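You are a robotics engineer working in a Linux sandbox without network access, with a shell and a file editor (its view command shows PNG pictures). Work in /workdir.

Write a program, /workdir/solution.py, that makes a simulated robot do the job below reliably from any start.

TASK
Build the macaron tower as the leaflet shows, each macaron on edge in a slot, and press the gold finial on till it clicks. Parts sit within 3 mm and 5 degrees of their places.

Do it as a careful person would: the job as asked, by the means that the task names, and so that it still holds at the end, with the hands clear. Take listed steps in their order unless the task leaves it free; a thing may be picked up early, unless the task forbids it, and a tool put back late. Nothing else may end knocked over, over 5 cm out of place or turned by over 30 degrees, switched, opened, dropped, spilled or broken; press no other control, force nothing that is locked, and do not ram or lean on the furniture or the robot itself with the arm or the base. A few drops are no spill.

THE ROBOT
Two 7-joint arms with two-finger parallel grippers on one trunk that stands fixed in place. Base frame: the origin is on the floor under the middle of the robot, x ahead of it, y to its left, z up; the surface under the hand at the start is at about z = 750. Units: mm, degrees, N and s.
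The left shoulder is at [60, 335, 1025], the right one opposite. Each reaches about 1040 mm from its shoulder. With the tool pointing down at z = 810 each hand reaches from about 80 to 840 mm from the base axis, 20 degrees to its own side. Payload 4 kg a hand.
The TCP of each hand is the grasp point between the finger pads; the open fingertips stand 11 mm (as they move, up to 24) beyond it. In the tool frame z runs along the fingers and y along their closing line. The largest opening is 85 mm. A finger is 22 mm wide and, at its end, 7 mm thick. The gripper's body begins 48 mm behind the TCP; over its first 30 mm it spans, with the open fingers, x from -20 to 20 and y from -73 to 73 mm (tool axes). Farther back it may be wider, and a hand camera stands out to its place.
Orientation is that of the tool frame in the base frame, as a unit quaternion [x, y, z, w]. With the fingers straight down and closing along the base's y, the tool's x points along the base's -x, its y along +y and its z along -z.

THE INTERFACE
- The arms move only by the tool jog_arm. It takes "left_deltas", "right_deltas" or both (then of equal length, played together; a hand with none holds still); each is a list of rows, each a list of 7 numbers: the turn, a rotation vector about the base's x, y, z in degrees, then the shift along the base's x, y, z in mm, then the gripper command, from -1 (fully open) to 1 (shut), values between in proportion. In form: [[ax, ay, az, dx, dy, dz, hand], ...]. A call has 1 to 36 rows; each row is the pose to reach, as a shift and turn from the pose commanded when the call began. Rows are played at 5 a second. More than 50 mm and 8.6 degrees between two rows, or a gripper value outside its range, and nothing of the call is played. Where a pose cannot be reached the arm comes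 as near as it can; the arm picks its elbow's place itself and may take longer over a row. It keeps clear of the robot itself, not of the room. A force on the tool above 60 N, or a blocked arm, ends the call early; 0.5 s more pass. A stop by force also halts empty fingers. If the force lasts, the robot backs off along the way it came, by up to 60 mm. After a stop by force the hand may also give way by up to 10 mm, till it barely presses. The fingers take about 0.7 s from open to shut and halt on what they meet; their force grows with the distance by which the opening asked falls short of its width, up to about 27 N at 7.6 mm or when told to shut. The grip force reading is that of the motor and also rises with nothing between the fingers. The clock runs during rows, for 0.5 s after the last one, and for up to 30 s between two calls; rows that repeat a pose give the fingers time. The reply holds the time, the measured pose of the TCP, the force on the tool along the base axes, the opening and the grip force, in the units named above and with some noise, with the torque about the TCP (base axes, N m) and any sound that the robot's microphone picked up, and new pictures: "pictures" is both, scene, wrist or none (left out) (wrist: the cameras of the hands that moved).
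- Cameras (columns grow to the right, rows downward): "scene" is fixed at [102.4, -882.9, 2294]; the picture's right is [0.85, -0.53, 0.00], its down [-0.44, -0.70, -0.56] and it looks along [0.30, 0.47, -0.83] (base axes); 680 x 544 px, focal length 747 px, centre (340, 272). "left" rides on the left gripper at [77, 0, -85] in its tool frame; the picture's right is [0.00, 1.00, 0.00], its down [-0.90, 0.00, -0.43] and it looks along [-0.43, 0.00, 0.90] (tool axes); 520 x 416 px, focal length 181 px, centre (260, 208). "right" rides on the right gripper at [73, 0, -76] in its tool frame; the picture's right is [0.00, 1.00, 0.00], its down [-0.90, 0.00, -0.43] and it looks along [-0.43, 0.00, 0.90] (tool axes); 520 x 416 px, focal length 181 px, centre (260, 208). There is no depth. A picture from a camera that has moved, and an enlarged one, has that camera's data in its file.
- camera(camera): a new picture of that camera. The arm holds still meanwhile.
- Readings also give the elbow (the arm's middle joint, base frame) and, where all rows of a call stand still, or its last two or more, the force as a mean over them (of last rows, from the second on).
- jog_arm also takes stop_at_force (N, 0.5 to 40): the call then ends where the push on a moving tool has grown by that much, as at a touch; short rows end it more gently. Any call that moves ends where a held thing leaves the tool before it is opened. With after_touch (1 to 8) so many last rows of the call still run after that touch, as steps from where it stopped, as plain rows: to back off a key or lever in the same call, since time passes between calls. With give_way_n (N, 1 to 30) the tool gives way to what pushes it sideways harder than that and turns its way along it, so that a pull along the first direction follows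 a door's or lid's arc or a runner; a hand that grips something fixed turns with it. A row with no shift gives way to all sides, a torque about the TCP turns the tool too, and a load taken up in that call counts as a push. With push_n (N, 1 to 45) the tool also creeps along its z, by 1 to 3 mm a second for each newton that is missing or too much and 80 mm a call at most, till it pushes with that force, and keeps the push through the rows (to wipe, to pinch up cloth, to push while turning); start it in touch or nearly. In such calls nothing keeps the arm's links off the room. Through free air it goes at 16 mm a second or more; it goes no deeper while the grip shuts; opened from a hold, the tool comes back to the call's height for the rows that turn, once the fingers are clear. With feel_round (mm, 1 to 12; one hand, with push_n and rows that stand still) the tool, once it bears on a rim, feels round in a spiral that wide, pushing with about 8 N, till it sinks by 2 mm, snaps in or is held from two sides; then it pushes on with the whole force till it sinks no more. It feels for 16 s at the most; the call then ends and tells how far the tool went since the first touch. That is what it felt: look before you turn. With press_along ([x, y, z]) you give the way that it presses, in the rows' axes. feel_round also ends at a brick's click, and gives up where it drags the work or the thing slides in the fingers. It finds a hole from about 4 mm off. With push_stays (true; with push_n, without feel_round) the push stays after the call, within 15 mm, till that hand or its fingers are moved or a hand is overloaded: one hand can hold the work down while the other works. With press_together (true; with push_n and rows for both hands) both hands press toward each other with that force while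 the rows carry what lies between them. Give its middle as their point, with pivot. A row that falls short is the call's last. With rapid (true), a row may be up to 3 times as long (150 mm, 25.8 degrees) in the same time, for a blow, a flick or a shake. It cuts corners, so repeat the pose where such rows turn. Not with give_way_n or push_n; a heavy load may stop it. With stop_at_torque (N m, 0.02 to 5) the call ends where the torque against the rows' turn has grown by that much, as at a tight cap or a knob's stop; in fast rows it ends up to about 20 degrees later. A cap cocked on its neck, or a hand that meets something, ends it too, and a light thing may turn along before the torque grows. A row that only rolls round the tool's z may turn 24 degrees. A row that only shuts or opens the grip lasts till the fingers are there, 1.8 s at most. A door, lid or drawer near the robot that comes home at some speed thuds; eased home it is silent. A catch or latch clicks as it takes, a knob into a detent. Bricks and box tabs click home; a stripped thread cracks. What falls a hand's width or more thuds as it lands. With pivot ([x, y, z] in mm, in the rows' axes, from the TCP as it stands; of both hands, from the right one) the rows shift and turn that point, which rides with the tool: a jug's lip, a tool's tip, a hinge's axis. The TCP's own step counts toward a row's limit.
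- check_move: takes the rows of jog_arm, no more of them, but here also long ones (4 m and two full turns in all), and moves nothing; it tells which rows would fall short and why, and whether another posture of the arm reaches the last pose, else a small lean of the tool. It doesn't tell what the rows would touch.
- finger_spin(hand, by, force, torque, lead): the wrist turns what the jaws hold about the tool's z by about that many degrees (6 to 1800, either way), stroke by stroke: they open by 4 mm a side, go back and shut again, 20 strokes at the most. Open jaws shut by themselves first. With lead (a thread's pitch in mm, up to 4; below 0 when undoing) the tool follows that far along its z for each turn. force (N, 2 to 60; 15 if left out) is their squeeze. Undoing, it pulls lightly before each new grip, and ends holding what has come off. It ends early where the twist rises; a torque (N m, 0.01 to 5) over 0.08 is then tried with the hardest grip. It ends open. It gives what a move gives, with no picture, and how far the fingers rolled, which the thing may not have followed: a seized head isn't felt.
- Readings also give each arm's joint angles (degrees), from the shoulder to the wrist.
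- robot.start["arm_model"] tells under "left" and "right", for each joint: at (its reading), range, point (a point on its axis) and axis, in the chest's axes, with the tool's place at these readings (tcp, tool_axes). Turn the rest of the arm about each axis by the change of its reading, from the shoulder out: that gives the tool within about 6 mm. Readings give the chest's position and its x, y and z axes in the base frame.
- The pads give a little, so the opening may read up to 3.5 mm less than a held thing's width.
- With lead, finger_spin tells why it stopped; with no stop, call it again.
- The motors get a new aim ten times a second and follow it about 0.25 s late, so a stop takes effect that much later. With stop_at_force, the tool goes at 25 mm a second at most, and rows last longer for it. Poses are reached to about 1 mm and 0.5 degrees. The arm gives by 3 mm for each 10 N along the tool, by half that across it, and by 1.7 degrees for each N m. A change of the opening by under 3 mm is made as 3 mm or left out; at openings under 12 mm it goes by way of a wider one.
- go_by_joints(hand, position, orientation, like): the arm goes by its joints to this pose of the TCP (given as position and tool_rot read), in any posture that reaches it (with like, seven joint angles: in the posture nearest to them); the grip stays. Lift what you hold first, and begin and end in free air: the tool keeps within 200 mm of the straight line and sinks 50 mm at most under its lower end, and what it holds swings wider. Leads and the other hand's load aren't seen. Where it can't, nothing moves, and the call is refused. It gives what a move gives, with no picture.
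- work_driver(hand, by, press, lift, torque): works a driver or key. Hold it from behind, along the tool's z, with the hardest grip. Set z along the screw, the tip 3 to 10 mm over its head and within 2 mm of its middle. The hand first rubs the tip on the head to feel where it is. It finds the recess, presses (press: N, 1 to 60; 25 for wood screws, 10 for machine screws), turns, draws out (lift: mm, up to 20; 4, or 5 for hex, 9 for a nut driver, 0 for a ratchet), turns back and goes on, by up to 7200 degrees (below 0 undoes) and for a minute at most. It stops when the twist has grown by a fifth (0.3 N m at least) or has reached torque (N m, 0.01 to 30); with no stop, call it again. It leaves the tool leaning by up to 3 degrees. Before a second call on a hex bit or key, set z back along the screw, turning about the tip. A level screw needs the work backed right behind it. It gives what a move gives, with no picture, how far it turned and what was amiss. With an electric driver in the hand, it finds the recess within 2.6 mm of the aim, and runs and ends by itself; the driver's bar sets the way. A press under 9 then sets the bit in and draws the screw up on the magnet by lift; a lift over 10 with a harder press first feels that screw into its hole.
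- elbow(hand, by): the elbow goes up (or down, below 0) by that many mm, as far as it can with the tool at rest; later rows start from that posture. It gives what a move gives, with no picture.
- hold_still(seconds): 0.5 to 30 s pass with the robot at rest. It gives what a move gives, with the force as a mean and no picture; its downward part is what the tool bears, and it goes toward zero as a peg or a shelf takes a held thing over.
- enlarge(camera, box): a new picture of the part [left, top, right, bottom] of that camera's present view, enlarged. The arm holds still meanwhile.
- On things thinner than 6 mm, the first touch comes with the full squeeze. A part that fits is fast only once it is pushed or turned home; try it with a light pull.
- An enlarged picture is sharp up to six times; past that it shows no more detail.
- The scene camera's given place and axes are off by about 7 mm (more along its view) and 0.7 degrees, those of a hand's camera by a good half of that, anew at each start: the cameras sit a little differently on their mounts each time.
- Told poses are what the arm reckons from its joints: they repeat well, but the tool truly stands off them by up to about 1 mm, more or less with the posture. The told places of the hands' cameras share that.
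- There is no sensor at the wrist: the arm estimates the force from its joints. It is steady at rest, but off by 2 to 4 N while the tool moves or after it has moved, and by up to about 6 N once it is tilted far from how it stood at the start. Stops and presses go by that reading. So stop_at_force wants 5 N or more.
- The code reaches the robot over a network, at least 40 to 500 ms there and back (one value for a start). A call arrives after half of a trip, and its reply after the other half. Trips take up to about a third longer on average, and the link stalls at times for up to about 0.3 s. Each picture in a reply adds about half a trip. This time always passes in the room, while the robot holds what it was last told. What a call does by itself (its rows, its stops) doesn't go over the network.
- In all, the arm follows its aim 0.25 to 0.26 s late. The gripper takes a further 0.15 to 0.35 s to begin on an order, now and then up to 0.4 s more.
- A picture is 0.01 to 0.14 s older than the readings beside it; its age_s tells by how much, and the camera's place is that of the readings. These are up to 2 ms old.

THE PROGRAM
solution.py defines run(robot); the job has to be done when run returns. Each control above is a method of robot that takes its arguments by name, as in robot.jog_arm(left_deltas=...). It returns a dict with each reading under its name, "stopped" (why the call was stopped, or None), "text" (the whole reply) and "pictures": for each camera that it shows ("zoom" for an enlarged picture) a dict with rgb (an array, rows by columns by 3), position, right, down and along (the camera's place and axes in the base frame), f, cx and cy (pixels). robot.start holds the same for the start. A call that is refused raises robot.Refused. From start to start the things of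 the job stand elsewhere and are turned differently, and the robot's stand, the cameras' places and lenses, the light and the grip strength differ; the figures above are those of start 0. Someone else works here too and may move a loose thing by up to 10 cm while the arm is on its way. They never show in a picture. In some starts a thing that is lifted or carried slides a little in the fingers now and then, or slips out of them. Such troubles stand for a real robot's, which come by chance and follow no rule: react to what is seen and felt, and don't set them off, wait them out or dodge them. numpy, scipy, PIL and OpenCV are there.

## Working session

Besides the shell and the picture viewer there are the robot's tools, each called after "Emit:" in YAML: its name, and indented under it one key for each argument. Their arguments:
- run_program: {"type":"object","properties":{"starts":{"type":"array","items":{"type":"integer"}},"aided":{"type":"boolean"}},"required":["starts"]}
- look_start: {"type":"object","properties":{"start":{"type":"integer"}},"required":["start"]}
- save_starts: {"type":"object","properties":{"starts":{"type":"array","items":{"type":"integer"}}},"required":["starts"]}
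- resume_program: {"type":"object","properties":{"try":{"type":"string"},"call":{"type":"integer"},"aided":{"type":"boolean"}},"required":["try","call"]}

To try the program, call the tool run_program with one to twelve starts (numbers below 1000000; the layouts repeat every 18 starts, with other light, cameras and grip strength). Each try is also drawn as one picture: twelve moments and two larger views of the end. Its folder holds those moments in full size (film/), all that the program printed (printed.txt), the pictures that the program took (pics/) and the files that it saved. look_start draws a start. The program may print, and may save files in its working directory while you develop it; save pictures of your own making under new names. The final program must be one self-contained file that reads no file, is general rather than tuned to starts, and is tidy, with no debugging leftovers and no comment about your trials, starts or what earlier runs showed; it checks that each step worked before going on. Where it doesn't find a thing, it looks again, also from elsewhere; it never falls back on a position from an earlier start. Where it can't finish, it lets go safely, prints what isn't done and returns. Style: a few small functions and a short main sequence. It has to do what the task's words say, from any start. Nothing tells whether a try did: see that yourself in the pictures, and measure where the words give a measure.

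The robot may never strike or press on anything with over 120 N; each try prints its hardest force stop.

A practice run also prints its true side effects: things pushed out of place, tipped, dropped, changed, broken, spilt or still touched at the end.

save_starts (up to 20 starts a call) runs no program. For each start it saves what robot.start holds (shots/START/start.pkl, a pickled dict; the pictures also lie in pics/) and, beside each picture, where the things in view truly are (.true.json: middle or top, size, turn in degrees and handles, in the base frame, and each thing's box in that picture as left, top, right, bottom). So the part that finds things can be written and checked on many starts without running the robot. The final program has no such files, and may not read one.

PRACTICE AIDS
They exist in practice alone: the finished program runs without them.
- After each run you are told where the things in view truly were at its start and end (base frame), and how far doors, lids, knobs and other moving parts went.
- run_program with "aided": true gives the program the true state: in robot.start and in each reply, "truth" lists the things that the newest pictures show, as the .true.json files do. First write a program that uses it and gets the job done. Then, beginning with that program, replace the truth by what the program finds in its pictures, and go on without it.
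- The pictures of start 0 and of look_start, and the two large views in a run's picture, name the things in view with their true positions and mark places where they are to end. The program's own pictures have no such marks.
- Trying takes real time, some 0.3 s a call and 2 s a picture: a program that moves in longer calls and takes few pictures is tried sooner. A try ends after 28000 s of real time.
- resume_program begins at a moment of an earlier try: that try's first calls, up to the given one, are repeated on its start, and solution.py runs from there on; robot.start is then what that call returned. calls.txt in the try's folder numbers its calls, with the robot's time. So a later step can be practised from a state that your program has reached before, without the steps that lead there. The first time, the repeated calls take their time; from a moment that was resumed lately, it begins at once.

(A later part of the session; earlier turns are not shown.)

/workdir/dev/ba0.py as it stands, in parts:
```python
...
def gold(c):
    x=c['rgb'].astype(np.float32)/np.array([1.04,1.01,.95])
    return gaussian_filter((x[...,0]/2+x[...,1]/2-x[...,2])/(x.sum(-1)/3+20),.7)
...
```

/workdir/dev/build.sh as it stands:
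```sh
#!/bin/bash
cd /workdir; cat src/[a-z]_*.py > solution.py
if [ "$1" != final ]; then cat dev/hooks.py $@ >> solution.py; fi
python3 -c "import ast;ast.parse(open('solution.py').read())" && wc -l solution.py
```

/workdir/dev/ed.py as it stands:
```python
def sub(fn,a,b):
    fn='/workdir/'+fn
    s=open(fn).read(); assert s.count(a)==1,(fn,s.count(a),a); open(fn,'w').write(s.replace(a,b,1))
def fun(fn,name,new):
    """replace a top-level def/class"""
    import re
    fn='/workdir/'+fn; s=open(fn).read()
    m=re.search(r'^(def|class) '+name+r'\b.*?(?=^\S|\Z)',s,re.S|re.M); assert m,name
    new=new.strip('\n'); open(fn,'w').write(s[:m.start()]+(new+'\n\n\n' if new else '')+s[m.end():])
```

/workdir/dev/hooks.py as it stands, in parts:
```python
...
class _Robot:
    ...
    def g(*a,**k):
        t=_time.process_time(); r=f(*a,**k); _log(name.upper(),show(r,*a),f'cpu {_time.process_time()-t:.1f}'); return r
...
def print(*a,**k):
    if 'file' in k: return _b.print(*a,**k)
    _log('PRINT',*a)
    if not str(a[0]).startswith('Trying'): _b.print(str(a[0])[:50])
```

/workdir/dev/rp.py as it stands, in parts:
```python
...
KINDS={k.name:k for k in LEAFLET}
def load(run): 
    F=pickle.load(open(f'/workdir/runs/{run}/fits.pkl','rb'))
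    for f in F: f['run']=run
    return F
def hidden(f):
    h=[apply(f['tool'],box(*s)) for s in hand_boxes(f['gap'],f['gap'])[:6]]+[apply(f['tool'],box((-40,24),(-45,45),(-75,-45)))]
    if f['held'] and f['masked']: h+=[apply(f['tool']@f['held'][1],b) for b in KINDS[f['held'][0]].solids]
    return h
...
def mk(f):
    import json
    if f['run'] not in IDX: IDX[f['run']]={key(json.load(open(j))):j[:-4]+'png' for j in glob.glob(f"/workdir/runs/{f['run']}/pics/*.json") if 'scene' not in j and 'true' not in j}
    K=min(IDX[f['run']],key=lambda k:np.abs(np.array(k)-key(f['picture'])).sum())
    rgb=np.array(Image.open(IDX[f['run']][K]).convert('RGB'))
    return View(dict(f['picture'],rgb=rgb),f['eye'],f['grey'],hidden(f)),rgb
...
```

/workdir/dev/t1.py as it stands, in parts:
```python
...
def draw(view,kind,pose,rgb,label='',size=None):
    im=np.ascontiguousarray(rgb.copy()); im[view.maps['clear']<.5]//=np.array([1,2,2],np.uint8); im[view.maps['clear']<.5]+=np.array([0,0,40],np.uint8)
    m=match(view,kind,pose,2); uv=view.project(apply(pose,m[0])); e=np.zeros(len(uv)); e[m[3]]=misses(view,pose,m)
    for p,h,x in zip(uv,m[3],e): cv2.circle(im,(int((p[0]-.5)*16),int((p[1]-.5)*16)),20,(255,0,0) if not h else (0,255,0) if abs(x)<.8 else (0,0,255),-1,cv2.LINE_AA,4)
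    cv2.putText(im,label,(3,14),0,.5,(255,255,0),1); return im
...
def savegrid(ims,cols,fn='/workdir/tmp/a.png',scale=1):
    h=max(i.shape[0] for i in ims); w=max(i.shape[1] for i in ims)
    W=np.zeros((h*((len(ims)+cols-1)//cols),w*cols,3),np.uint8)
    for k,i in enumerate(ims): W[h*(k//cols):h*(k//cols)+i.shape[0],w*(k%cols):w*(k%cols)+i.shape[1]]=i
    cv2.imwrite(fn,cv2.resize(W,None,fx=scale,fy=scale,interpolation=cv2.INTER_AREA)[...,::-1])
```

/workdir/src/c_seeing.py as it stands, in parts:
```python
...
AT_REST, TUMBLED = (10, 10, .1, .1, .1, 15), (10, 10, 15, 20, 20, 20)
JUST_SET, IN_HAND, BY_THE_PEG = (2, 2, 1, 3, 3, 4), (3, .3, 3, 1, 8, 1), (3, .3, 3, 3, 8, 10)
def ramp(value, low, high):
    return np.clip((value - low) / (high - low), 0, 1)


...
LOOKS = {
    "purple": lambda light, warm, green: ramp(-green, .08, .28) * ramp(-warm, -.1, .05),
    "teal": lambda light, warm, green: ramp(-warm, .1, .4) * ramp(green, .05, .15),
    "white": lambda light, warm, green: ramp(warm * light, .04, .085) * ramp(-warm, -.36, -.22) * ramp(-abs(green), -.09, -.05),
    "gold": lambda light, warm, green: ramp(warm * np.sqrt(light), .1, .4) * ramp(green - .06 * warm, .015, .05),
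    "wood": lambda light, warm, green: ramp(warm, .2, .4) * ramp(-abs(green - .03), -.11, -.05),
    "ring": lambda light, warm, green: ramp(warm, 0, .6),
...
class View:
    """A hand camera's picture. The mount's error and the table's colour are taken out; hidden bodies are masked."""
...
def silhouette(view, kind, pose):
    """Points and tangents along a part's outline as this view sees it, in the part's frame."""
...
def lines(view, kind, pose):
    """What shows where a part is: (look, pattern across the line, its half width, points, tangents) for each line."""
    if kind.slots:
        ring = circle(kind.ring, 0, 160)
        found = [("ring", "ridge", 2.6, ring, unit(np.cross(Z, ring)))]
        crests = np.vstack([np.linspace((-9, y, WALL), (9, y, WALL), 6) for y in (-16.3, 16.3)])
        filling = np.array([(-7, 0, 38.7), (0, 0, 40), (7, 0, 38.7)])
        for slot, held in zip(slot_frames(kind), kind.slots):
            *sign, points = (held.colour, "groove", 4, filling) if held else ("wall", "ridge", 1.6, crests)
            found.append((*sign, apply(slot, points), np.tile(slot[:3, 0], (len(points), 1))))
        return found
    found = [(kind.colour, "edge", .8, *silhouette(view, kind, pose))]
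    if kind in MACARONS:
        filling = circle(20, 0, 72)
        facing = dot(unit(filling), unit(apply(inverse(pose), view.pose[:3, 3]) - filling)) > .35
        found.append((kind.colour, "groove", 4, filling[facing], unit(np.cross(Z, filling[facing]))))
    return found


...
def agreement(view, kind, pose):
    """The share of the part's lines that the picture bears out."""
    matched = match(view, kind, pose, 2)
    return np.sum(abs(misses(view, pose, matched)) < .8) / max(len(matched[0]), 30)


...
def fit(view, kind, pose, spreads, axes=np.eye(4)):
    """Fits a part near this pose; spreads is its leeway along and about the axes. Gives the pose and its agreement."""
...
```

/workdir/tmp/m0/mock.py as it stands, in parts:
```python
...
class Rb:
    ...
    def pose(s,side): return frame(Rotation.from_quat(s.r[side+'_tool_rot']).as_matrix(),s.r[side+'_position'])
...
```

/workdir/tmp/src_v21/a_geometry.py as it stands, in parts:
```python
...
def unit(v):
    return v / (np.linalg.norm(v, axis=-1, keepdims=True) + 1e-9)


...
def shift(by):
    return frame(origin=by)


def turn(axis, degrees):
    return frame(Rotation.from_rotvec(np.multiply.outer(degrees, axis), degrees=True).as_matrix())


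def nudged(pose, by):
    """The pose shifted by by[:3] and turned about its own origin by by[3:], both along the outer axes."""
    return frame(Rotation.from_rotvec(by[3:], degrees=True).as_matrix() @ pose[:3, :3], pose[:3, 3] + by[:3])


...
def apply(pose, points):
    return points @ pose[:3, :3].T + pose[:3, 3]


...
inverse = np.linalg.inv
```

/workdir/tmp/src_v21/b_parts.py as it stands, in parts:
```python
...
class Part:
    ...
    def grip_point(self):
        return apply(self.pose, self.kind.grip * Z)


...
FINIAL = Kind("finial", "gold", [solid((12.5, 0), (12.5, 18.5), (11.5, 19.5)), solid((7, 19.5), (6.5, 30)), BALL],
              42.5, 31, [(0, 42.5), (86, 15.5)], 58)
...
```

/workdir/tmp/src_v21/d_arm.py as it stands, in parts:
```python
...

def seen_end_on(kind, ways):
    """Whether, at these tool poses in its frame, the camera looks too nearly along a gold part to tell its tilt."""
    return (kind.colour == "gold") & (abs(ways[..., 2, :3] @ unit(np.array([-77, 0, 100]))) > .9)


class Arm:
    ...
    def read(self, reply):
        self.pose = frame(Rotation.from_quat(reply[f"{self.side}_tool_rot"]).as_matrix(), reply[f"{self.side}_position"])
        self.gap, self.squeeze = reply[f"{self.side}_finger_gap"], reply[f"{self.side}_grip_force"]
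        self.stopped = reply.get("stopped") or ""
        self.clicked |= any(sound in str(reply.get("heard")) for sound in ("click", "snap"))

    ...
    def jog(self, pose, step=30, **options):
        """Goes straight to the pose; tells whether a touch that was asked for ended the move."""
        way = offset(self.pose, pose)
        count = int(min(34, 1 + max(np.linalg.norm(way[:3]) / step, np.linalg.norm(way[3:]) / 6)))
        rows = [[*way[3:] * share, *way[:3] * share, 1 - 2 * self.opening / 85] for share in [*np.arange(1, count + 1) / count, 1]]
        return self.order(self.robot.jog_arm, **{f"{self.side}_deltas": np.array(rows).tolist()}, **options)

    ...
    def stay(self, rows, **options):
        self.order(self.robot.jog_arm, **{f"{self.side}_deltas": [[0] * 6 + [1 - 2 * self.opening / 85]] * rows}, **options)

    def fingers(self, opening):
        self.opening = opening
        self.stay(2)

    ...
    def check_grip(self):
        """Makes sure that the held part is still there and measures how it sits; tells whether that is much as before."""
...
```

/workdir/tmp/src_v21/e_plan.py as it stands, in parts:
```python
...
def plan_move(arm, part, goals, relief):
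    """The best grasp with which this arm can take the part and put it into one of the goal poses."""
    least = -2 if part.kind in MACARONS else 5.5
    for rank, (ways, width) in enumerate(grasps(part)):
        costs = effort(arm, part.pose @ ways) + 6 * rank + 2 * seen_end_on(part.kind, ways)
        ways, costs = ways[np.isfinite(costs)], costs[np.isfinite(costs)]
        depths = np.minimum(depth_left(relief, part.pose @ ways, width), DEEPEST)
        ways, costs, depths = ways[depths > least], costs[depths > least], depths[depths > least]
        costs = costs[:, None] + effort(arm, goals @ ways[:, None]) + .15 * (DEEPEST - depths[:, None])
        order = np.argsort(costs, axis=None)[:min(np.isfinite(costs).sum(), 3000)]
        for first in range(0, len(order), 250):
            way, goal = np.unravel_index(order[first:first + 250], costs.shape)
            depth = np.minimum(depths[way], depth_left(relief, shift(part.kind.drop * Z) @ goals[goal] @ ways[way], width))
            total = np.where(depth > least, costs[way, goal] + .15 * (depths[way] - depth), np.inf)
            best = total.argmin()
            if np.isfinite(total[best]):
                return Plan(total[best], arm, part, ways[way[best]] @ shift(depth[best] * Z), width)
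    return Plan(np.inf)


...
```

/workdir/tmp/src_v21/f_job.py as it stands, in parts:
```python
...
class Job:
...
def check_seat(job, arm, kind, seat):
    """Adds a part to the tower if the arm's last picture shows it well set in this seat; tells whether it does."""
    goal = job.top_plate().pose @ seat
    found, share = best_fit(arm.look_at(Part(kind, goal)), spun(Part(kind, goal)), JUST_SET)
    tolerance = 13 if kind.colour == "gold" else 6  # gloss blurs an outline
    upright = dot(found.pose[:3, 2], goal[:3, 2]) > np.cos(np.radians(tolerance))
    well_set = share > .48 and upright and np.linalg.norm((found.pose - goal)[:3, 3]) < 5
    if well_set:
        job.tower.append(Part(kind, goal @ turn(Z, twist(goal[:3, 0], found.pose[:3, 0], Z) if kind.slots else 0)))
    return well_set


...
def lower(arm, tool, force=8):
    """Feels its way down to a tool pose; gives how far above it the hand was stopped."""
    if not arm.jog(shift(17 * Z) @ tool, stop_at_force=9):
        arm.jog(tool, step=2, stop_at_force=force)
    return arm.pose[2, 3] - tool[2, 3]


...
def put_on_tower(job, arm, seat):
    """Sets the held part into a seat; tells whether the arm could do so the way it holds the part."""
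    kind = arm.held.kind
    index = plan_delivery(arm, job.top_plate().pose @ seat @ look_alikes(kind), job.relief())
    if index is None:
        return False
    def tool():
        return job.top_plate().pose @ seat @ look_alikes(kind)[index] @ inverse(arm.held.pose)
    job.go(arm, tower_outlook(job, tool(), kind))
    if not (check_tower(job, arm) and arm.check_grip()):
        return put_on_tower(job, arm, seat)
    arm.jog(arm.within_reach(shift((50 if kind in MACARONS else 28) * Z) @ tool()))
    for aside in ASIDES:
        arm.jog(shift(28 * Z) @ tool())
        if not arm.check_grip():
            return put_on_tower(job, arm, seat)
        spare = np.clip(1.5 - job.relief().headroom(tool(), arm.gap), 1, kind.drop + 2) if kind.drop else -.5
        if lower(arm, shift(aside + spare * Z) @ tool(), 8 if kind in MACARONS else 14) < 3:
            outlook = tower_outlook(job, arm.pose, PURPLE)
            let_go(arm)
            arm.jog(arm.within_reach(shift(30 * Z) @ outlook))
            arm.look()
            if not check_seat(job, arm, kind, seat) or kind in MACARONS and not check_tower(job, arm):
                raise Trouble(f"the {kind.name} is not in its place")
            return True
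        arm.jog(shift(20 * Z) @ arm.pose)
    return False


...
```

```bash
cd /workdir && cat > dev/gold.py <<'EOF'
import sys; A=sys.argv[1:]; sys.argv=sys.argv[:1]
exec(open('/workdir/dev/rp.py').read())
import os
if not os.path.exists('/workdir/tmp/gold.pkl'):
    D=[]
    for d in sorted(glob.glob('/workdir/runs/03[0-9]*')):
        run=d.split('/')[-1]; F=load(run); first=None; L=open(d+'/log.txt').read()
        for f in F:
            if f['who']=='see':
                first=None
                if f['kind'] in('column','finial') and tuple(f['spreads'])==JUST_SET and f['share']>.3: D.append(dict(f,who='check_seat',rgb=mk(f)[1],ref=f['guess']))
            if f['who']=='check_seat' and f['kind'] in('column','finial') and f['share']>.35: D.append(dict(f,rgb=mk(f)[1],ref=f['guess']))
            if f['who']=='check_grip' and f['kind'] in('column','finial') and f['share']>.3:
                if first is None: first=inverse(f['tool'])@f['guess']
                D.append(dict(f,rgb=mk(f)[1],ref=f['tool']@first))
    pickle.dump(D,open('/workdir/tmp/gold.pkl','wb'))
D=pickle.load(open('/workdir/tmp/gold.pkl','rb'))
def view_of(f): return View(dict(f['picture'],rgb=f['rgb']),f['eye'],f['grey'],hidden(f))
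def evaluate(label,verbose=0):
    R=[]
    for f in D:
        k=KINDS[f['kind']]; v=view_of(f); T,s=fit(v,k,f['ref'],f['spreads'],f['axes']); s0=agreement(v,k,f['ref'])
        foot=np.linalg.norm((T-f['ref'])[:2,3]) if f['ref'][2,2]>.9 else np.linalg.norm(np.cross((T-f['ref'])[:3,3],f['ref'][:3,2]))
        tilt=np.degrees(np.arccos(min(1,T[:3,2]@f['ref'][:3,2]))); c=abs(unit(apply(f['ref'],k.grip*Z)-v.pose[:3,3])@f['ref'][:3,2])
        R.append((foot,tilt,s,s0,c,np.linalg.norm((T-f['ref'])[:3,3]))); f['T']=T
    R=np.array(R)
    for who in('check_grip','check_seat'):
        for k in('column','finial'):
            m=np.array([f['who']==who and f['kind']==k for f in D]); r=R[m]
            print(label,who,k,len(r),'foot',np.percentile(r[:,0],[50,90,97,100]),'tilt',np.percentile(r[:,1],[50,90,97,100]),'share',np.percentile(r[:,2],[0,3,10,50]),'s0',np.percentile(r[:,3],[0,3,10,50]))
    return R
if __name__=='__main__':
    R=evaluate('now')
    for f,r in zip(D,R):
        if r[0]>3 or r[1]>7: print(f['run'][1:],f['n'],f['who'][6:],f['kind'],r)
EOF
time python3 dev/gold.py | cut -c1-220
```

```text
now check_grip column 284 foot [0.49 1.34 2.08 7.76] tilt [ 1.19  2.13  3.04 14.28] share [0.38 0.53 0.59 0.75] s0 [0.09 0.26 0.37 0.65]
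now check_grip finial 164 foot [0.89 1.65 2.69 6.36] tilt [ 0.76  1.94  3.87 10.22] share [0.56 0.69 0.75 0.89] s0 [0.15 0.24 0.34 0.74]
now check_seat column 94 foot [0.64 1.92 5.2  5.74] tilt [0.82 2.35 7.59 8.53] share [0.7  0.71 0.75 0.98] s0 [0.15 0.54 0.6  0.73]
now check_seat finial 34 foot [0.35 0.82 1.   2.37] tilt [0.73 1.56 1.8  2.48] share [0.9  0.92 0.93 0.95] s0 [0.49 0.59 0.62 0.88]
30_start0 327 seat column [3.75 4.81 1.   0.69 0.99 3.76]
30_start14 1028 grip finial [3.13 3.86 0.8  0.78 0.04 3.13]
30_start5 704 grip finial [6.36 6.75 0.77 0.38 0.89 6.36]
31_start3 317 seat column [5.29 8.17 0.88 0.57 0.97 5.31]
32_start23 558 grip column [ 7.76 13.77  0.8   0.35  0.88  7.93]
32_start23 565 grip column [ 5.95 12.76  0.72  0.38  0.89  6.04]
32_start23 569 grip column [ 6.06 14.28  0.96  0.42  0.89  6.24]
32_start23 576 seat column [5.49 7.59 0.84 0.78 0.97 5.52]
32_start23 580 seat column [4.63 7.62 0.85 0.15 0.97 4.64]
32_start23 1171 grip finial [4.21 4.89 0.89 0.27 0.12 4.22]
33_start27 720 seat column [5.17 7.3  0.8  0.51 0.97 5.19]
34_start44 872 grip finial [ 5.54 10.22  0.69  0.54  0.19  5.67]
34_start44 877 grip finial [4.81 5.95 0.64 0.35 0.2  5.03]
35_start54 368 seat column [5.74 8.53 0.92 0.85 0.97 5.76]
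real	0m38.565s
user	0m25.924s
sys	0m2.885s
```

```bash
cd /workdir && cat > dev/gshow.py <<'EOF'
import sys; B=sys.argv[1:]
__name__='x'; exec(open('/workdir/dev/gold.py').read())
def gshow(keys,cols=4,scale=.72):
    ims=[]
    for key_ in keys:
        r,n=key_.split(':'); f=[f for f in D if f['run'].endswith(r) and f['n']==int(n)][0]; k=KINDS[f['kind']]; v=view_of(f)
        T,s=fit(v,k,f['ref'],f['spreads'],f['axes']); ims.append(draw(v,k,T,f['rgb'],f"{key_} {s:.2f}"))
        look=[x for x in v.maps if x!='clear'][0]; ims.append(np.dstack([np.uint8(np.clip(v.maps[look],0,1)*255)]*3))
    savegrid(ims,cols,scale=scale)
if B: gshow(B)
EOF
python3 dev/gshow.py 35_start60:732 30_start5:704 32_start23:569 35_start54:368 31_start3:317 33_start27:720
```

```text
(no output)
```

View /workdir/tmp/a.png

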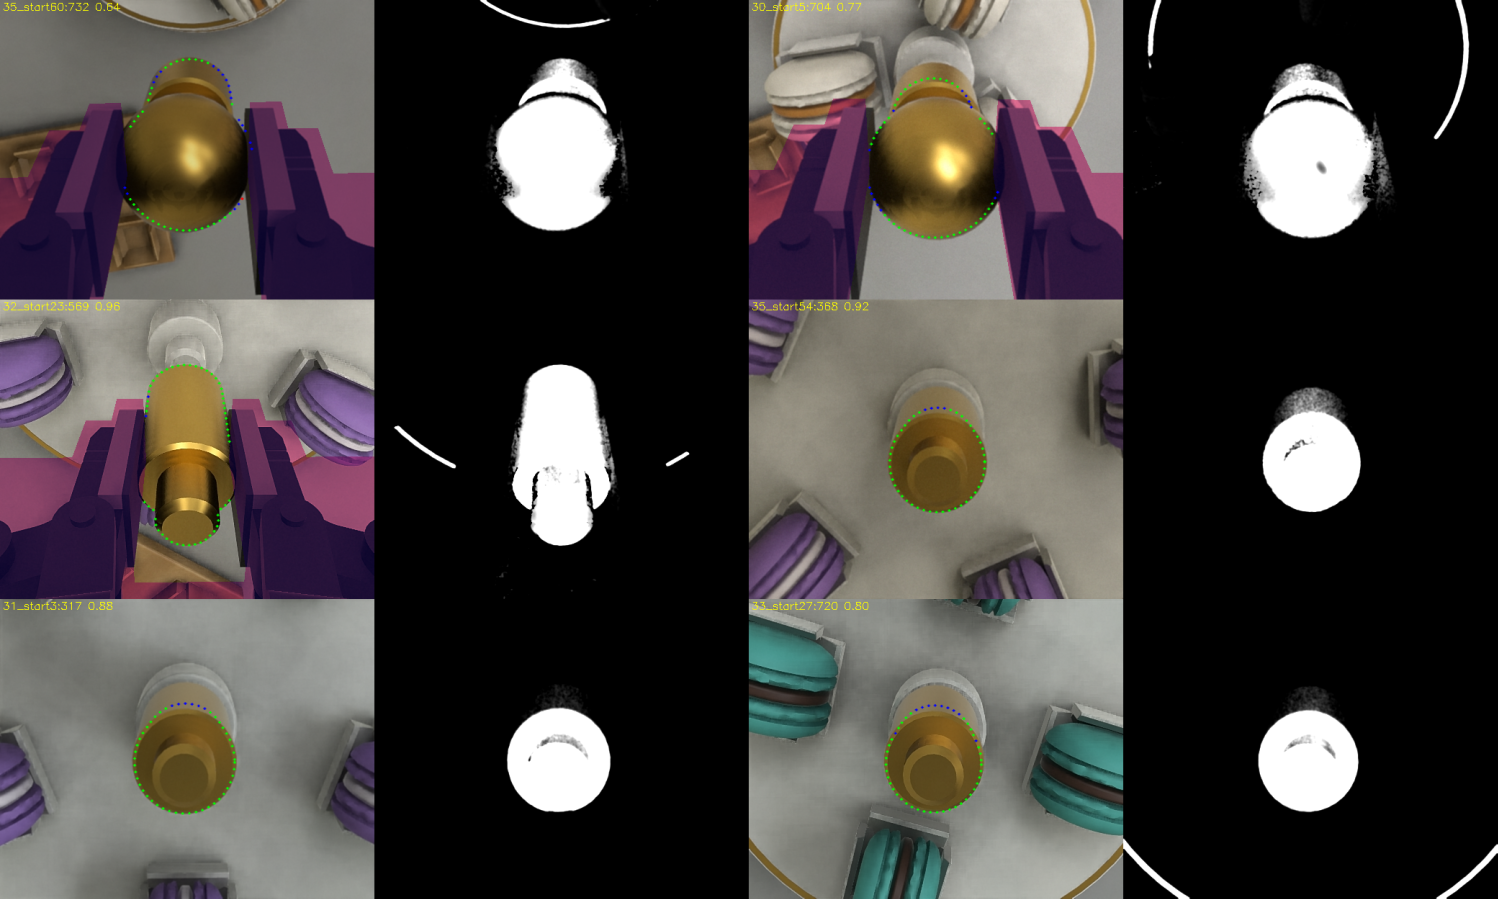

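```bash
cd /workdir && cat > tmp/g2.py <<'EOF'
import sys; V=sys.argv[1:]; sys.argv=sys.argv[:1]
__name__='x'; exec(open('/workdir/dev/gold.py').read())
old=LOOKS['gold']
VAR={
 'warm':lambda l,w,g: ramp(w*np.sqrt(l),.1,.4),
 'warm2':lambda l,w,g: ramp(w*np.sqrt(l),.06,.3),
 'mix':lambda l,w,g: ramp(w*np.sqrt(l),.06,.3)*(.7+.3*ramp(g-.06*w,.015,.05)),
 'mix3':lambda l,w,g: ramp(w*np.sqrt(l),.08,.3)*(.4+.6*ramp(g-.06*w,-.02,.02)),
 'low':lambda l,w,g: ramp(w*np.sqrt(l),.06,.3)*ramp(g-.06*w,-.02,.01),
}
for v in V:
    LOOKS['gold']=VAR[v]; R=evaluate(v)
    print([f"{f['run'][1:]}:{f['n']} {r[0]:.0f} {r[1]:.0f}".replace('_start','_') for f,r in zip(D,R) if r[0]>3 or r[1]>7])
EOF
(python3 tmp/g2.py warm warm2 mix > tmp/o1.txt & python3 tmp/g2.py mix3 low > tmp/o2.txt; wait); cat tmp/o1.txt tmp/o2.txt | cut -c1-420
```

```text
warm check_grip column 284 foot [0.73 1.71 2.71 8.78] tilt [ 1.6   2.37  2.99 13.92] share [0.33 0.59 0.76 0.9 ] s0 [0.18 0.23 0.37 0.73]
warm check_grip finial 164 foot [1.38 2.67 3.49 5.  ] tilt [1.05 2.22 2.97 5.61] share [0.61 0.66 0.74 0.92] s0 [0.17 0.25 0.37 0.69]
warm check_seat column 94 foot [0.74 1.67 2.25 3.42] tilt [1.3  1.84 2.32 3.86] share [0.6  0.64 0.71 0.94] s0 [0.21 0.57 0.58 0.71]
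warm check_seat finial 34 foot [0.86 1.42 1.86 2.32] tilt [1.36 1.88 2.11 2.24] share [0.73 0.75 0.8  0.91] s0 [0.42 0.51 0.58 0.7 ]
['30_0:327 3 4', '30_10:518 3 2', '30_10:683 3 2', '30_16:336 3 3', '31_17:807 3 2', '31_9:658 3 1', '31_9:688 5 3', '31_9:692 4 2', '32_23:558 9 14', '32_23:565 7 13', '32_23:569 7 13', '32_23:1171 3 4', '34_44:872 5 6', '34_44:877 5 5', '35_57:828 3 3', '35_63:717 3 1']
warm2 check_grip column 284 foot [1.09 2.11 3.2  9.26] tilt [ 1.58  2.35  3.03 13.53] share [0.42 0.55 0.76 0.98] s0 [0.03 0.22 0.37 0.73]
warm2 check_grip finial 164 foot [ 1.83  3.41  4.58 11.44] tilt [ 1.23  2.55  3.18 10.01] share [0.53 0.62 0.72 0.9 ] s0 [0.14 0.27 0.36 0.62]
warm2 check_seat column 94 foot [0.89 1.79 2.1  2.75] tilt [1.63 2.17 2.46 2.79] share [0.5  0.56 0.58 0.86] s0 [0.21 0.52 0.54 0.65]
warm2 check_seat finial 34 foot [1.19 1.75 2.16 2.42] tilt [1.85 2.43 2.62 2.69] share [0.57 0.58 0.61 0.73] s0 [0.42 0.43 0.46 0.6 ]
['30_10:518 4 2', '30_10:522 3 1', '30_10:683 5 3', '30_13:503 3 2', '30_13:509 4 2', '30_13:513 4 1', '30_14:1000 3 2', '30_14:1005 4 2', '30_16:332 3 2', '30_16:336 4 3', '30_16:703 4 1', '30_16:707 3 1', '31_13:513 3 2', '31_13:517 3 1', '31_13:671 3 0', '31_13:676 3 0', '31_13:705 3 1', '31_17:807 4 3', '31_17:812 4 2', '31_3:711 3 2', '31_3:716 3 2', '31_9:658 4 2', '31_9:688 5 3', '31_9:692 5 3', '32_23:558 9 1
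mix check_grip column 284 foot [0.9  1.92 3.06 9.04] tilt [ 1.42  2.24  2.96 13.54] share [0.38 0.56 0.86 0.97] s0 [0.15 0.26 0.37 0.76]
mix check_grip finial 164 foot [1.45 2.71 3.36 5.96] tilt [1.07 2.26 2.8  5.48] share [0.6  0.71 0.79 0.92] s0 [0.16 0.25 0.37 0.69]
mix check_seat column 94 foot [0.85 1.86 2.29 3.37] tilt [1.46 2.01 2.49 3.75] share [0.54 0.56 0.62 0.92] s0 [0.23 0.54 0.56 0.67]
mix check_seat finial 34 foot [1.   1.48 1.77 2.1 ] tilt [1.53 2.16 2.23 2.34] share [0.85 0.86 0.87 0.92] s0 [0.43 0.56 0.61 0.71]
['30_0:327 3 4', '30_10:518 3 2', '30_10:522 3 1', '30_10:683 4 2', '30_13:509 3 2', '30_13:513 4 1', '30_14:1005 3 2', '30_16:336 3 2', '31_17:807 3 2', '31_9:658 3 1', '31_9:688 3 1', '31_9:692 4 2', '32_23:558 9 14', '32_23:565 7 13', '32_23:569 7 13', '32_23:1171 3 4', '32_32:1033 3 2', '34_41:817 3 3', '34_41:821 3 2', '34_44:872 6 5', '34_44:877 5 5', '35_57:828 3 3']
mix3 check_grip column 284 foot [0.97 1.95 3.19 9.11] tilt [ 1.54  2.37  3.17 13.48] share [0.42 0.58 0.83 0.96] s0 [0.09 0.27 0.39 0.75]
mix3 check_grip finial 164 foot [1.77 3.23 3.98 5.99] tilt [1.15 2.44 3.   9.71] share [0.59 0.71 0.78 0.92] s0 [0.18 0.27 0.37 0.67]
mix3 check_seat column 94 foot [0.83 1.76 2.08 2.67] tilt [1.44 2.06 2.35 2.73] share [0.54 0.58 0.63 0.94] s0 [0.23 0.54 0.56 0.67]
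mix3 check_seat finial 34 foot [1.17 1.68 1.95 2.5 ] tilt [1.52 2.15 2.33 2.52] share [0.75 0.78 0.83 0.88] s0 [0.51 0.53 0.57 0.67]
['30_10:518 4 3', '30_10:522 3 2', '30_10:683 4 3', '30_13:509 3 2', '30_13:513 4 1', '30_14:1005 3 2', '30_16:336 3 2', '30_16:703 4 1', '30_16:707 4 1', '30_8:685 3 2', '31_13:705 4 2', '31_17:807 4 3', '31_17:812 3 2', '31_3:716 3 2', '31_9:658 4 2', '31_9:688 4 3', '31_9:692 5 3', '32_23:558 9 13', '32_23:565 7 13', '32_23:569 7 13', '32_23:1171 3 4', '32_32:1028 3 2', '32_32:1033 3 2', '34_41:817 4 3', '34_41:82
low check_grip column 284 foot [1.04 2.   3.28 9.19] tilt [ 1.53  2.41  3.06 13.54] share [0.42 0.56 0.77 0.96] s0 [0.09 0.28 0.37 0.73]
low check_grip finial 164 foot [ 1.83  3.32  4.22 11.  ] tilt [ 1.18  2.5   3.05 16.93] share [0.6  0.71 0.78 0.91] s0 [0.18 0.27 0.38 0.65]
low check_seat column 94 foot [0.88 1.78 2.09 2.74] tilt [1.55 2.14 2.42 2.78] share [0.52 0.56 0.58 0.88] s0 [0.21 0.53 0.54 0.65]
low check_seat finial 34 foot [1.23 1.71 2.02 2.57] tilt [1.66 2.28 2.48 2.67] share [0.68 0.7  0.75 0.83] s0 [0.51 0.51 0.56 0.65]
['30_10:518 4 3', '30_10:522 3 1', '30_10:683 4 3', '30_13:503 3 2', '30_13:509 4 2', '30_13:513 4 1', '30_14:1005 4 2', '30_16:336 3 2', '30_16:703 4 2', '30_16:707 4 2', '30_8:685 3 2', '31_13:513 3 2', '31_13:517 3 1', '31_13:671 3 0', '31_13:676 3 0', '31_13:701 3 1', '31_13:705 4 2', '31_17:807 4 3', '31_17:812 4 2', '31_17:841 3 1', '31_3:716 3 2', '31_9:658 4 2', '31_9:688 4 2', '31_9:692 5 3', '32_23:558 9 14
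```

```bash
cd /workdir && cat > tmp/g3.py <<'EOF'
import sys; V=sys.argv[1:]; sys.argv=sys.argv[:1]
__name__='x'; exec(open('/workdir/dev/gold.py').read())
D=[f for f in D if not(f['run']=='032_start23' and 550<f['n']<575) and not (f['run']=='034_start44' and f['n']>860)]
VAR={'now':LOOKS['gold'],
 'a':lambda l,w,g: ramp(w*np.sqrt(l),.1,.4)*ramp(g-.06*w,-.01,.025),
 'b':lambda l,w,g: ramp(w*np.sqrt(l),.1,.5)*(.6+.4*ramp(g-.06*w,.015,.05)),
 'c':lambda l,w,g: ramp(w*np.sqrt(l),.15,.45),
 'd':lambda l,w,g: ramp(w*np.sqrt(l),.1,.4)*(.65+.35*ramp(g-.06*w,.015,.05)),
 'e':lambda l,w,g: ramp(w*np.sqrt(l),.1,.4)*ramp(g-.06*w,-.05,.05),
}
for v in V:
    LOOKS['gold']=VAR[v]; R=evaluate(v)
    for k in('column','finial'):
        s=''
        for lo,hi in((0,.3),(.3,.5),(.5,.65),(.65,.75),(.75,.85),(.85,1)):
            r=R[np.array([f['who']=='check_grip' and f['kind']==k for f in D])&(R[:,4]>=lo)&(R[:,4]<hi)]
            if len(r): s+=f" <{hi}: n{len(r)} {np.median(r[:,0]):.1f}/{r[:,0].max():.1f}"
        print('   ',k,s)
EOF
(python3 tmp/g3.py now a b > tmp/o1.txt & python3 tmp/g3.py c d e > tmp/o2.txt; wait); cat tmp/o1.txt tmp/o2.txt | sed 's/ s0.*//; s/  */ /g' | cut -c1-200
```

```text
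now check_grip column 281 foot [0.49 1.25 1.87 2.51] tilt [1.17 2.07 2.78 4.13] share [0.38 0.53 0.58 0.75]
now check_grip finial 162 foot [0.88 1.58 2.21 6.36] tilt [0.75 1.76 3.11 6.75] share [0.56 0.71 0.76 0.9 ]
now check_seat column 94 foot [0.64 1.92 5.2 5.74] tilt [0.82 2.35 7.59 8.53] share [0.7 0.71 0.75 0.98]
now check_seat finial 34 foot [0.35 0.82 1. 2.37] tilt [0.73 1.56 1.8 2.48] share [0.9 0.92 0.93 0.95]
 column <0.3: n6 0.9/2.3 <0.5: n42 0.9/2.5 <0.65: n33 0.8/2.5 <0.75: n48 0.5/1.4 <0.85: n64 0.4/1.7 <1: n88 0.3/1.4
 finial <0.3: n91 1.0/4.2 <0.5: n7 1.2/1.7 <0.65: n8 1.0/1.6 <0.75: n10 1.0/1.8 <0.85: n20 0.8/1.4 <1: n26 0.7/6.4
a check_grip column 281 foot [0.66 1.52 2.37 3.25] tilt [1.55 2.33 2.97 3.92] share [0.35 0.57 0.68 0.88]
a check_grip finial 162 foot [1.24 2.48 3.19 3.59] tilt [1.01 2.06 2.57 5.04] share [0.68 0.73 0.8 0.91]
a check_seat column 94 foot [0.71 1.57 2.25 3.42] tilt [1.11 1.78 2.29 3.97] share [0.62 0.65 0.73 0.94]
a check_seat finial 34 foot [0.83 1.25 1.83 2.32] tilt [0.9 1.64 1.89 2.17] share [0.88 0.89 0.89 0.93]
 column <0.3: n6 1.6/3.3 <0.5: n42 0.8/3.0 <0.65: n33 1.0/2.7 <0.75: n48 0.8/1.6 <0.85: n64 0.6/2.1 <1: n88 0.4/1.6
 finial <0.3: n91 1.4/3.6 <0.5: n7 0.8/1.8 <0.65: n8 1.8/2.9 <0.75: n10 2.2/3.1 <0.85: n20 0.8/2.0 <1: n26 0.6/1.3
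b check_grip column 281 foot [0.53 1.25 2.04 2.45] tilt [1.36 2.24 2.84 4.43] share [0.32 0.58 0.73 0.85]
b check_grip finial 162 foot [0.88 1.68 2.16 4.15] tilt [0.81 1.6 2.74 4.73] share [0.69 0.76 0.81 0.92]
b check_seat column 94 foot [0.66 1.82 4.99 5.39] tilt [0.94 2.23 7.48 8.13] share [0.69 0.75 0.82 0.98]
b check_seat finial 34 foot [0.4 0.87 1.2 2.26] tilt [0.88 1.44 1.88 2.29] share [0.92 0.92 0.93 0.95]
 column <0.3: n6 0.9/2.3 <0.5: n42 0.7/2.5 <0.65: n33 0.8/2.3 <0.75: n48 0.6/1.5 <0.85: n64 0.4/1.8 <1: n88 0.4/1.4
 finial <0.3: n91 1.0/4.1 <0.5: n7 0.9/1.7 <0.65: n8 1.1/2.0 <0.75: n10 1.2/1.9 <0.85: n20 0.7/1.4 <1: n26 0.5/1.4
c check_grip column 281 foot [0.6 1.41 2.18 2.71] tilt [1.56 2.32 2.92 9.66] share [0.35 0.6 0.72 0.86]
c check_grip finial 162 foot [1.07 2.01 2.75 4.2 ] tilt [0.89 1.93 2.45 4.46] share [0.66 0.72 0.77 0.92]
c check_seat column 94 foot [0.66 1.46 2.11 3.48] tilt [1.05 1.68 2.33 4.06] share [0.73 0.78 0.88 0.98]
c check_seat finial 34 foot [0.57 1.19 1.42 2.42] tilt [1.06 1.48 1.94 2.43] share [0.83 0.85 0.85 0.93]
 column <0.3: n6 1.3/2.7 <0.5: n42 0.7/2.6 <0.65: n33 0.9/2.7 <0.75: n48 0.7/1.7 <0.85: n64 0.5/2.4 <1: n88 0.4/1.4
 finial <0.3: n91 1.2/4.2 <0.5: n7 0.8/1.7 <0.65: n8 1.5/2.6 <0.75: n10 1.9/2.7 <0.85: n20 0.8/1.7 <1: n26 0.5/1.2
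d check_grip column 281 foot [0.64 1.44 2.27 2.79] tilt [1.47 2.22 2.78 4.36] share [0.35 0.61 0.78 0.88]
d check_grip finial 162 foot [1.12 2.1 2.6 3.69] tilt [0.93 1.87 2.38 4.82] share [0.69 0.75 0.83 0.93]
d check_seat column 94 foot [0.71 1.51 2.22 3.51] tilt [1.13 1.76 2.41 4.14] share [0.62 0.68 0.76 0.96]
d check_seat finial 34 foot [0.62 1.16 1.47 2.44] tilt [1.12 1.72 2.15 2.53] share [0.86 0.9 0.91 0.93]
 column <0.3: n6 1.4/2.6 <0.5: n42 0.7/2.8 <0.65: n33 0.9/2.7 <0.75: n48 0.7/1.8 <0.85: n64 0.5/2.1 <1: n88 0.4/1.5
 finial <0.3: n91 1.2/3.7 <0.5: n7 0.8/1.8 <0.65: n8 1.6/2.6 <0.75: n10 1.9/2.6 <0.85: n20 0.8/1.7 <1: n26 0.6/1.2
e check_grip column 281 foot [0.61 1.42 2.16 3.02] tilt [1.49 2.21 2.83 4.18] share [0.35 0.6 0.73 0.88]
e check_grip finial 162 foot [1.14 2.13 2.76 3.7 ] tilt [0.94 1.88 2.35 4.96] share [0.68 0.75 0.82 0.92]
e check_seat column 94 foot [0.71 1.51 2.22 3.51] tilt [1.12 1.76 2.41 4.14] share [0.62 0.68 0.76 0.96]
e check_seat finial 34 foot [0.68 1.11 1.28 1.52] tilt [0.95 1.5 1.76 1.89] share [0.88 0.9 0.92 0.94]
 column <0.3: n6 1.4/3.0 <0.5: n42 0.7/2.8 <0.65: n33 0.9/2.6 <0.75: n48 0.7/1.5 <0.85: n64 0.5/2.1 <1: n88 0.4/1.5
 finial <0.3: n91 1.3/3.7 <0.5: n7 0.8/1.8 <0.65: n8 1.6/2.6 <0.75: n10 1.9/2.6 <0.85: n20 0.8/1.7 <1: n26 0.6/1.2
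```

```bash
cd /workdir && cat > tmp/g4.py <<'EOF'
import sys; sys.argv=sys.argv[:1]
exec(open('/workdir/dev/rp.py').read())
old=LOOKS['gold']; new=lambda l,w,g: ramp(w*np.sqrt(l),.1,.5)*(.6+.4*ramp(g-.06*w,.015,.05))
R=[];K=[]
for d in sorted(glob.glob('/workdir/runs/03[0-9]*')):
    run=d.split('/')[-1]; seen=set()
    for f in load(run):
        if f['who']=='see' and f['kind'] in('column','finial') and tuple(f['spreads'])==AT_REST and f['share']>.5:
            key_=(f['kind'],tuple(np.round(f['tool'][:3,3]/20)))
            if key_ in seen: continue
            seen.add(key_); k=KINDS[f['kind']]; out=[]
            for L in(old,new):
                LOOKS['gold']=L; v,_=mk(f); g=nudged(f['pose'],np.array([2.5,-2,0,0,0,4.])); T,s=fit(v,k,g,AT_REST); out.append((T,s))
            mid=lambda T:apply(T,{'column':26.5,'finial':29}[f['kind']]*Z)
            t=f['true'] and np.array(f['true']['centre'])
            e=[np.linalg.norm((mid(T)-t)[:2]) if f['true'] and np.linalg.norm(mid(T)-t)<15 else np.nan for T,s in out]
            R.append([out[0][1],out[1][1],np.linalg.norm(mid(out[0][0])-mid(out[1][0])),np.degrees(np.arccos(min(1,out[0][0][:3,2]@out[1][0][:3,2]))),*e]); K.append((run,f['n'],f['kind']))
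R=np.array(R)
for k in('column','finial'):
    r=R[[x[2]==k for x in K]]; print(k,len(r)); print(np.nanpercentile(r,[0,3,50,97,100],axis=0))
for x,r in zip(K,R):
    if r[2]>1.5 or r[3]>4 or r[1]<r[0]-.15: print(x,r)
EOF
python3 tmp/g4.py 2>&1 | grep -v -i warn | head -50
```

```text
column 295
[[0.53 0.55 0.   0.   0.18 0.12]
 [0.61 0.7  0.01 0.   0.24 0.24]
 [0.79 0.98 0.09 0.   1.11 1.11]
 [1.   1.   0.27 0.06 2.59 2.6 ]
 [1.   1.   0.44 0.68 6.96 7.07]]
finial 204
[[0.64 0.62 0.01 0.   0.26 0.24]
 [0.75 0.75 0.02 0.   0.34 0.32]
 [0.97 0.97 0.07 0.03 0.88 0.88]
 [1.   1.   0.31 0.31 2.4  2.44]
 [1.   1.   1.66 6.61 2.55 2.63]]
('033_start35', 390, 'finial') [0.71 0.73 1.66 6.61  nan  nan]
```

```bash
cd /workdir && cat > tmp/e.py <<'EOF'
exec(open('/workdir/dev/ed.py').read())
sub('src/c_seeing.py','''    "wood": lambda''','''    "gilt": lambda light, warm, green: ramp(warm * np.sqrt(light), .1, .5) * (.6 + .4 * ramp(green - .06 * warm, .015, .05)),
    "wood": lambda''')
sub('src/c_seeing.py','''    found = [(kind.colour, "edge", .8, *silhouette(view, kind, pose))]
''','''    look = "gilt" if kind.colour == "gold" else kind.colour  # at its outline, gold takes on the tints around it
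    found = [(look, "edge", .8, *silhouette(view, kind, pose))]
''')
EOF
python3 tmp/e.py; cat > tmp/g5.py <<'EOF'
import sys; V=sys.argv[1:]; sys.argv=sys.argv[:1]
__name__='x'; exec(open('/workdir/dev/gold.py').read())
D=[f for f in D if f['who']=='check_grip' and f['kind']=='finial' and f['ref'][2,2]>.9 and not (f['run']=='034_start44' and f['n']>860)]
def about(f,T,a):
    c=apply(T,FINIAL.grip*Z); return shift(c)@turn(f['tool'][:3,1],a)@shift(-c)@T
for off in map(float,V):
    R=[]
    for f in D:
        v=view_of(f); prior=about(f,f['ref'],off); fits=[(a,*fit(v,FINIAL,about(f,prior,a),IN_HAND,f['tool'])) for a in(0,-20,20,-40,40)]
        ang=lambda T,U:np.degrees(np.arccos(min(1,T[:3,2]@U[:3,2])))
        b=max(fits,key=lambda x:x[2]-abs(x[0])/250)
        R.append([ang(fits[0][1],f['ref']),ang(fits[0][1],prior),fits[0][2],ang(b[1],f['ref']),ang(b[1],prior)])
    R=np.array(R); print(off,len(R),'single: right',np.mean(R[:,0]<5).round(2),'flag',np.mean(R[:,1]>10).round(2),'share',np.percentile(R[:,2],[0,10,50,90]),'multi: right',np.mean(R[:,3]<5).round(2),'flag',np.mean(R[:,4]>10).round(2))
EOF
(python3 tmp/g5.py 0 -15 -30 -45 > tmp/o1.txt & python3 tmp/g5.py 15 30 45 > tmp/o2.txt; wait); cat tmp/o1.txt tmp/o2.txt
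```

```text
0.0 98 single: right 1.0 flag 0.0 share [0.72 0.79 0.89 0.95] multi: right 0.97 flag 0.02
-15.0 98 single: right 0.63 flag 0.64 share [0.51 0.78 0.9  0.96] multi: right 0.67 flag 0.74
-30.0 98 single: right 0.18 flag 0.54 share [0.45 0.73 0.9  0.96] multi: right 0.3 flag 0.6
-45.0 98 single: right 0.0 flag 0.1 share [0.39 0.5  0.68 0.88] multi: right 0.34 flag 0.76
15.0 98 single: right 0.82 flag 0.83 share [0.39 0.55 0.85 0.92] multi: right 0.94 flag 0.97
30.0 98 single: right 0.13 flag 0.49 share [0.29 0.43 0.62 0.89] multi: right 0.79 flag 1.0
45.0 98 single: right 0.01 flag 0.26 share [0.29 0.41 0.49 0.59] multi: right 0.76 flag 0.99
```

```bash
cd /workdir && cat > tmp/e.py <<'EOF'
exec(open('/workdir/dev/ed.py').read())
sub('src/f_job.py','''    well_set = share > .48 and upright and np.linalg.norm((found.pose - goal)[:3, 3]) < 5
''','''    well_set = share > .48 and upright and np.linalg.norm(found.grip_point() - apply(goal, kind.grip * Z)) < 5
''')
sub('src/f_job.py','''        if lower(arm, shift(aside + spare * Z) @ tool(), 8 if kind in MACARONS else 14) < 3:
''','''        went_in = lower(arm, shift(aside + spare * Z) @ tool(), 8 if kind in MACARONS else 14) < 3
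        if went_in and (kind is not FINIAL or arm.check_grip()):  # the ball may turn in the fingers and slide past the peg
''')
fun('src/d_arm.py','seen_end_on','''
def seen_end_on(kind, ways, angle=25):
    """Whether, at these tool poses in its frame, the camera looks too nearly along a gold part to tell its tilt."""
    return (kind.colour == "gold") & (abs(ways[..., 2, :3] @ unit(np.array([-77, 0, 100]))) > np.cos(np.radians(angle)))
''')
sub('src/e_plan.py','2 * seen_end_on(part.kind, ways)','2 * seen_end_on(part.kind, ways, 31)')
EOF
python3 tmp/e.py; for s in 57 65; do grep -E "CHOOSE finial|TROUBLE the finial" runs/035_start$s/log.txt | cut -c1-150; done; grep -E "CHOOSE finial|TROUBLE the finial" runs/031_start6/log.txt | cut -c1-150; echo; n=$(grep "CHOOSE finial" runs/035_start59/log.txt | tail -1 | awk '{print substr($2,2)}'); W=170 dev/lg 035_start59 $n $((n+10)) m
```

```text
900s #816 CHOOSE finial right cost 0.12 seat 0 at [ 579.9 -481.4  765.5] lean 4 camz -0.07 head -7 width 31 depth 10.0 cpu 0.2
920s #831 TROUBLE the finial slipped out of the fingers
957s #858 CHOOSE finial right cost 5.24 seat 0 at [ 585.9 -479.5  765.5] lean 26 camz -0.44 head -3 width 31 depth 6.6 cpu 0.1
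998s #881 CHOOSE finial right cost 0.24 seat 0 at [448.4  -4.9 792.5] lean 5 camz 0.09 head 90 width 31 depth 10.0 cpu 0.2
816s #716 CHOOSE finial right cost 4.04 seat 0 at [ 564.8 -295.5  765.5] lean 26 camz -0.44 head -10 width 31 depth 10.0 cpu 0.1
835s #732 TROUBLE the finial slipped out of the fingers
874s #758 CHOOSE finial right cost 4.05 seat 0 at [ 567.3 -293.8  765.5] lean 26 camz -0.44 head -9 width 31 depth 10.0 cpu 0.1
914s #781 CHOOSE finial left cost 0.68 seat 0 at [448.4  -4.9 792.5] lean 25 camz -0.42 head 40 width 31 depth 10.0 cpu 0.2
833s #642 CHOOSE finial right cost 5.99 seat 0 at [ 631.7 -383.1  765.5] lean 26 camz -0.44 head -34 width 31 depth 3.9 cpu 0.1
854s #653 TROUBLE the finial slipped out of the fingers
887s #675 CHOOSE finial right cost 2.89 seat 0 at [ 558.  -396.8  765.5] lean 36 camz 0.59 head 38 width 31 depth 10.0 cpu 0.1
921s #692 TROUBLE the finial slipped out of the fingers
956s #712 CHOOSE finial right cost 2.18 seat 0 at [421.   53.4 765.5] lean 46 camz 0.72 head 102 width 31 depth 9.9 cpu 0.0

#673 FIT check_tower 0.88 169 d [ 0.2 -0.1 0.1 0. 0. 0.1] small tier [649.1 0.5 906. ] tilt 0.1 az -102 yaw -178.9 | err [-0.9 0.5 0. ] tyaw 31.0 ttilt 0 dyaw 0.1
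#673 CHOOSE finial right cost 1.59 seat 0 at [ 625.4 -367.2 765.5] lean 46 camz 0.72 head -85 width 31 depth 9.9
#674 go_ r [ 621.9 -317.7 1047.4] F [-1.0, -0.3, -0.2] gap 37.7 0.1 
#675 jog r [ 620.7 -318.2 832.6] F [-2.2, -1.3, 1.1] gap 37.7 0.1 
#676 jog r [ 620.7 -318.1 832.7] F [-1.6, -1.1, 0.7] gap 44.8 0.0 
#679 jog r [ 624.1 -358.7 814.4] F [-2.0, -1.6, -0.7] gap 44.8 0.2 
#680 jog r [ 623.8 -357.7 791.9] F [-2.4, -2.8, 2.6] gap 44.8 0.0 9 
#681 jog r [ 625. -357.7 775.6] F [-1.3, 1.0, 1.5] gap 44.8 0.0 8 
#681 LOWER short 0.8 off [0.7 0.1 0.8 0. 0. 0.2]
#682 jog r [ 625.1 -357.6 775.7] F [-2.1, 1.2, 4.1] gap 30.4 34.7 
#683 jog r [ 624.6 -357.2 820. ] F [-1.0, 0.9, 0.5] gap 30.4 35.3 
```

```bash
cd /workdir && cat > dev/x1.py <<'EOF'

def run(robot):
    r=_Robot(robot); arm=Arm(r,'right'); T0=arm.pose.copy()
    for back in (0,3,5,7,8.5):
        arm.fingers(45); arm.jog(T0@shift(-back*Z),step=2); arm.fingers(22); g=[arm.gap]
        low=arm.pose.copy()
        try:
            arm.jog(shift(6*Z)@low,step=3)
            for i in range(4): arm.stay(15); g.append(arm.gap)
            for i in range(2):
                arm.jog(shift(6*Z+40*X)@low,step=40); arm.jog(shift(6*Z)@low,step=40); g.append(arm.gap)
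            arm.jog(low,step=2)
        except Trouble as t: _b.print('trouble',str(t)[:60])
        _b.print('depth',9.9-back,g,arm.squeeze)
EOF
dev/build.sh dev/x1.py
```

```text
1211 solution.py
```

Emit:
resume_program:
  try: "035_start59"
  call: 681

```text
start 59: the program ran to its end; ended at 975 s after 65 calls; force stops 0; side effects: tw finial is still touched; picture: runs/036_start59/film.png
truly, at the start (base frame, mm): tower base middle [649.0, 0.0, 773.0], turned -86.0 degrees; tower column middle [478.0, 115.0, 776.0], turned 92.0 degrees; large tier middle [807.0, 357.0, 768.0], turned 156.0 degrees; tower column middle [727.0, -179.0, 776.0], turned -166.0 degrees; small tier middle [774.0, -359.0, 768.0], turned 1.0 degrees; purple macaron middle [569.0, 290.0, 780.0], turned -10.0 degrees; purple macaron middle [464.0, -243.0, 780.0], turned 18.0 degrees; purple macaron middle [621.0, 163.0, 780.0], turned -10.0 degrees; purple macaron middle [516.0, -165.0, 780.0], turned 18.0 degrees; purple macaron middle [548.0, 176.0, 780.0], turned -10.0 degrees; teal macaron middle [534.0, -221.0, 780.0], turned 18.0 degrees; teal macaron middle [558.0, 233.0, 780.0], turned -10.0 degrees; teal macaron middle [642.0, 277.0, 780.0], turned -10.0 degrees; teal macaron middle [481.0, -298.0, 780.0], turned 18.0 degrees; white macaron middle [446.0, -188.0, 780.0], turned 18.0 degrees; white macaron middle [631.0, 220.0, 780.0], turned -10.0 degrees
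truly, at the end (base frame, mm): tower base middle [649.0, 0.0, 773.0], turned -86.0 degrees; tower column middle [650.0, 0.0, 874.0], turned 24.0 degrees; large tier middle [650.0, 0.0, 842.0], turned 93.0 degrees; tower column middle [649.0, 0.0, 810.0], turned -146.0 degrees; small tier middle [650.0, 0.0, 906.0], turned 31.0 degrees; purple macaron middle [708.0, -36.0, 784.0], turned -32.0 degrees; purple macaron middle [632.0, -67.0, 784.0], turned 76.0 degrees; purple macaron middle [579.0, -4.0, 784.0], turned 4.0 degrees; purple macaron middle [702.0, 44.0, 784.0], turned 40.0 degrees; purple macaron middle [624.0, 64.0, 784.0], turned -68.0 degrees; teal macaron middle [702.0, 2.0, 848.0], turned 4.0 degrees; teal macaron middle [646.0, 52.0, 848.0], turned -87.0 degrees; teal macaron middle [596.0, -3.0, 848.0], turned 4.0 degrees; teal macaron middle [653.0, -53.0, 848.0], turned 94.0 degrees; white macaron middle [670.0, 36.0, 912.0], turned 61.0 degrees; white macaron middle [671.0, -35.0, 912.0], turned -59.0 degrees
depth 9.9 [30.4, 30.4, 30.4, 30.4, 30.4, 30.4, 30.4] 34.7
depth 6.9 [31.2, 31.2, 31.2, 31.2, 31.2, 31.2, 31.2] 35.5
depth 4.9 [31.2, 31.2, 31.2, 31.2, 31.2, 31.2, 31.2] 29.8
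depth 2.9000000000000004 [31.2, 31.2, 31.2, 31.2, 31.2, 31.2, 31.2] 35.7
depth 1.4000000000000004 [31.2, 31.2, 31.2, 31.2, 31.2, 31.2, 31.2] 29.3
```

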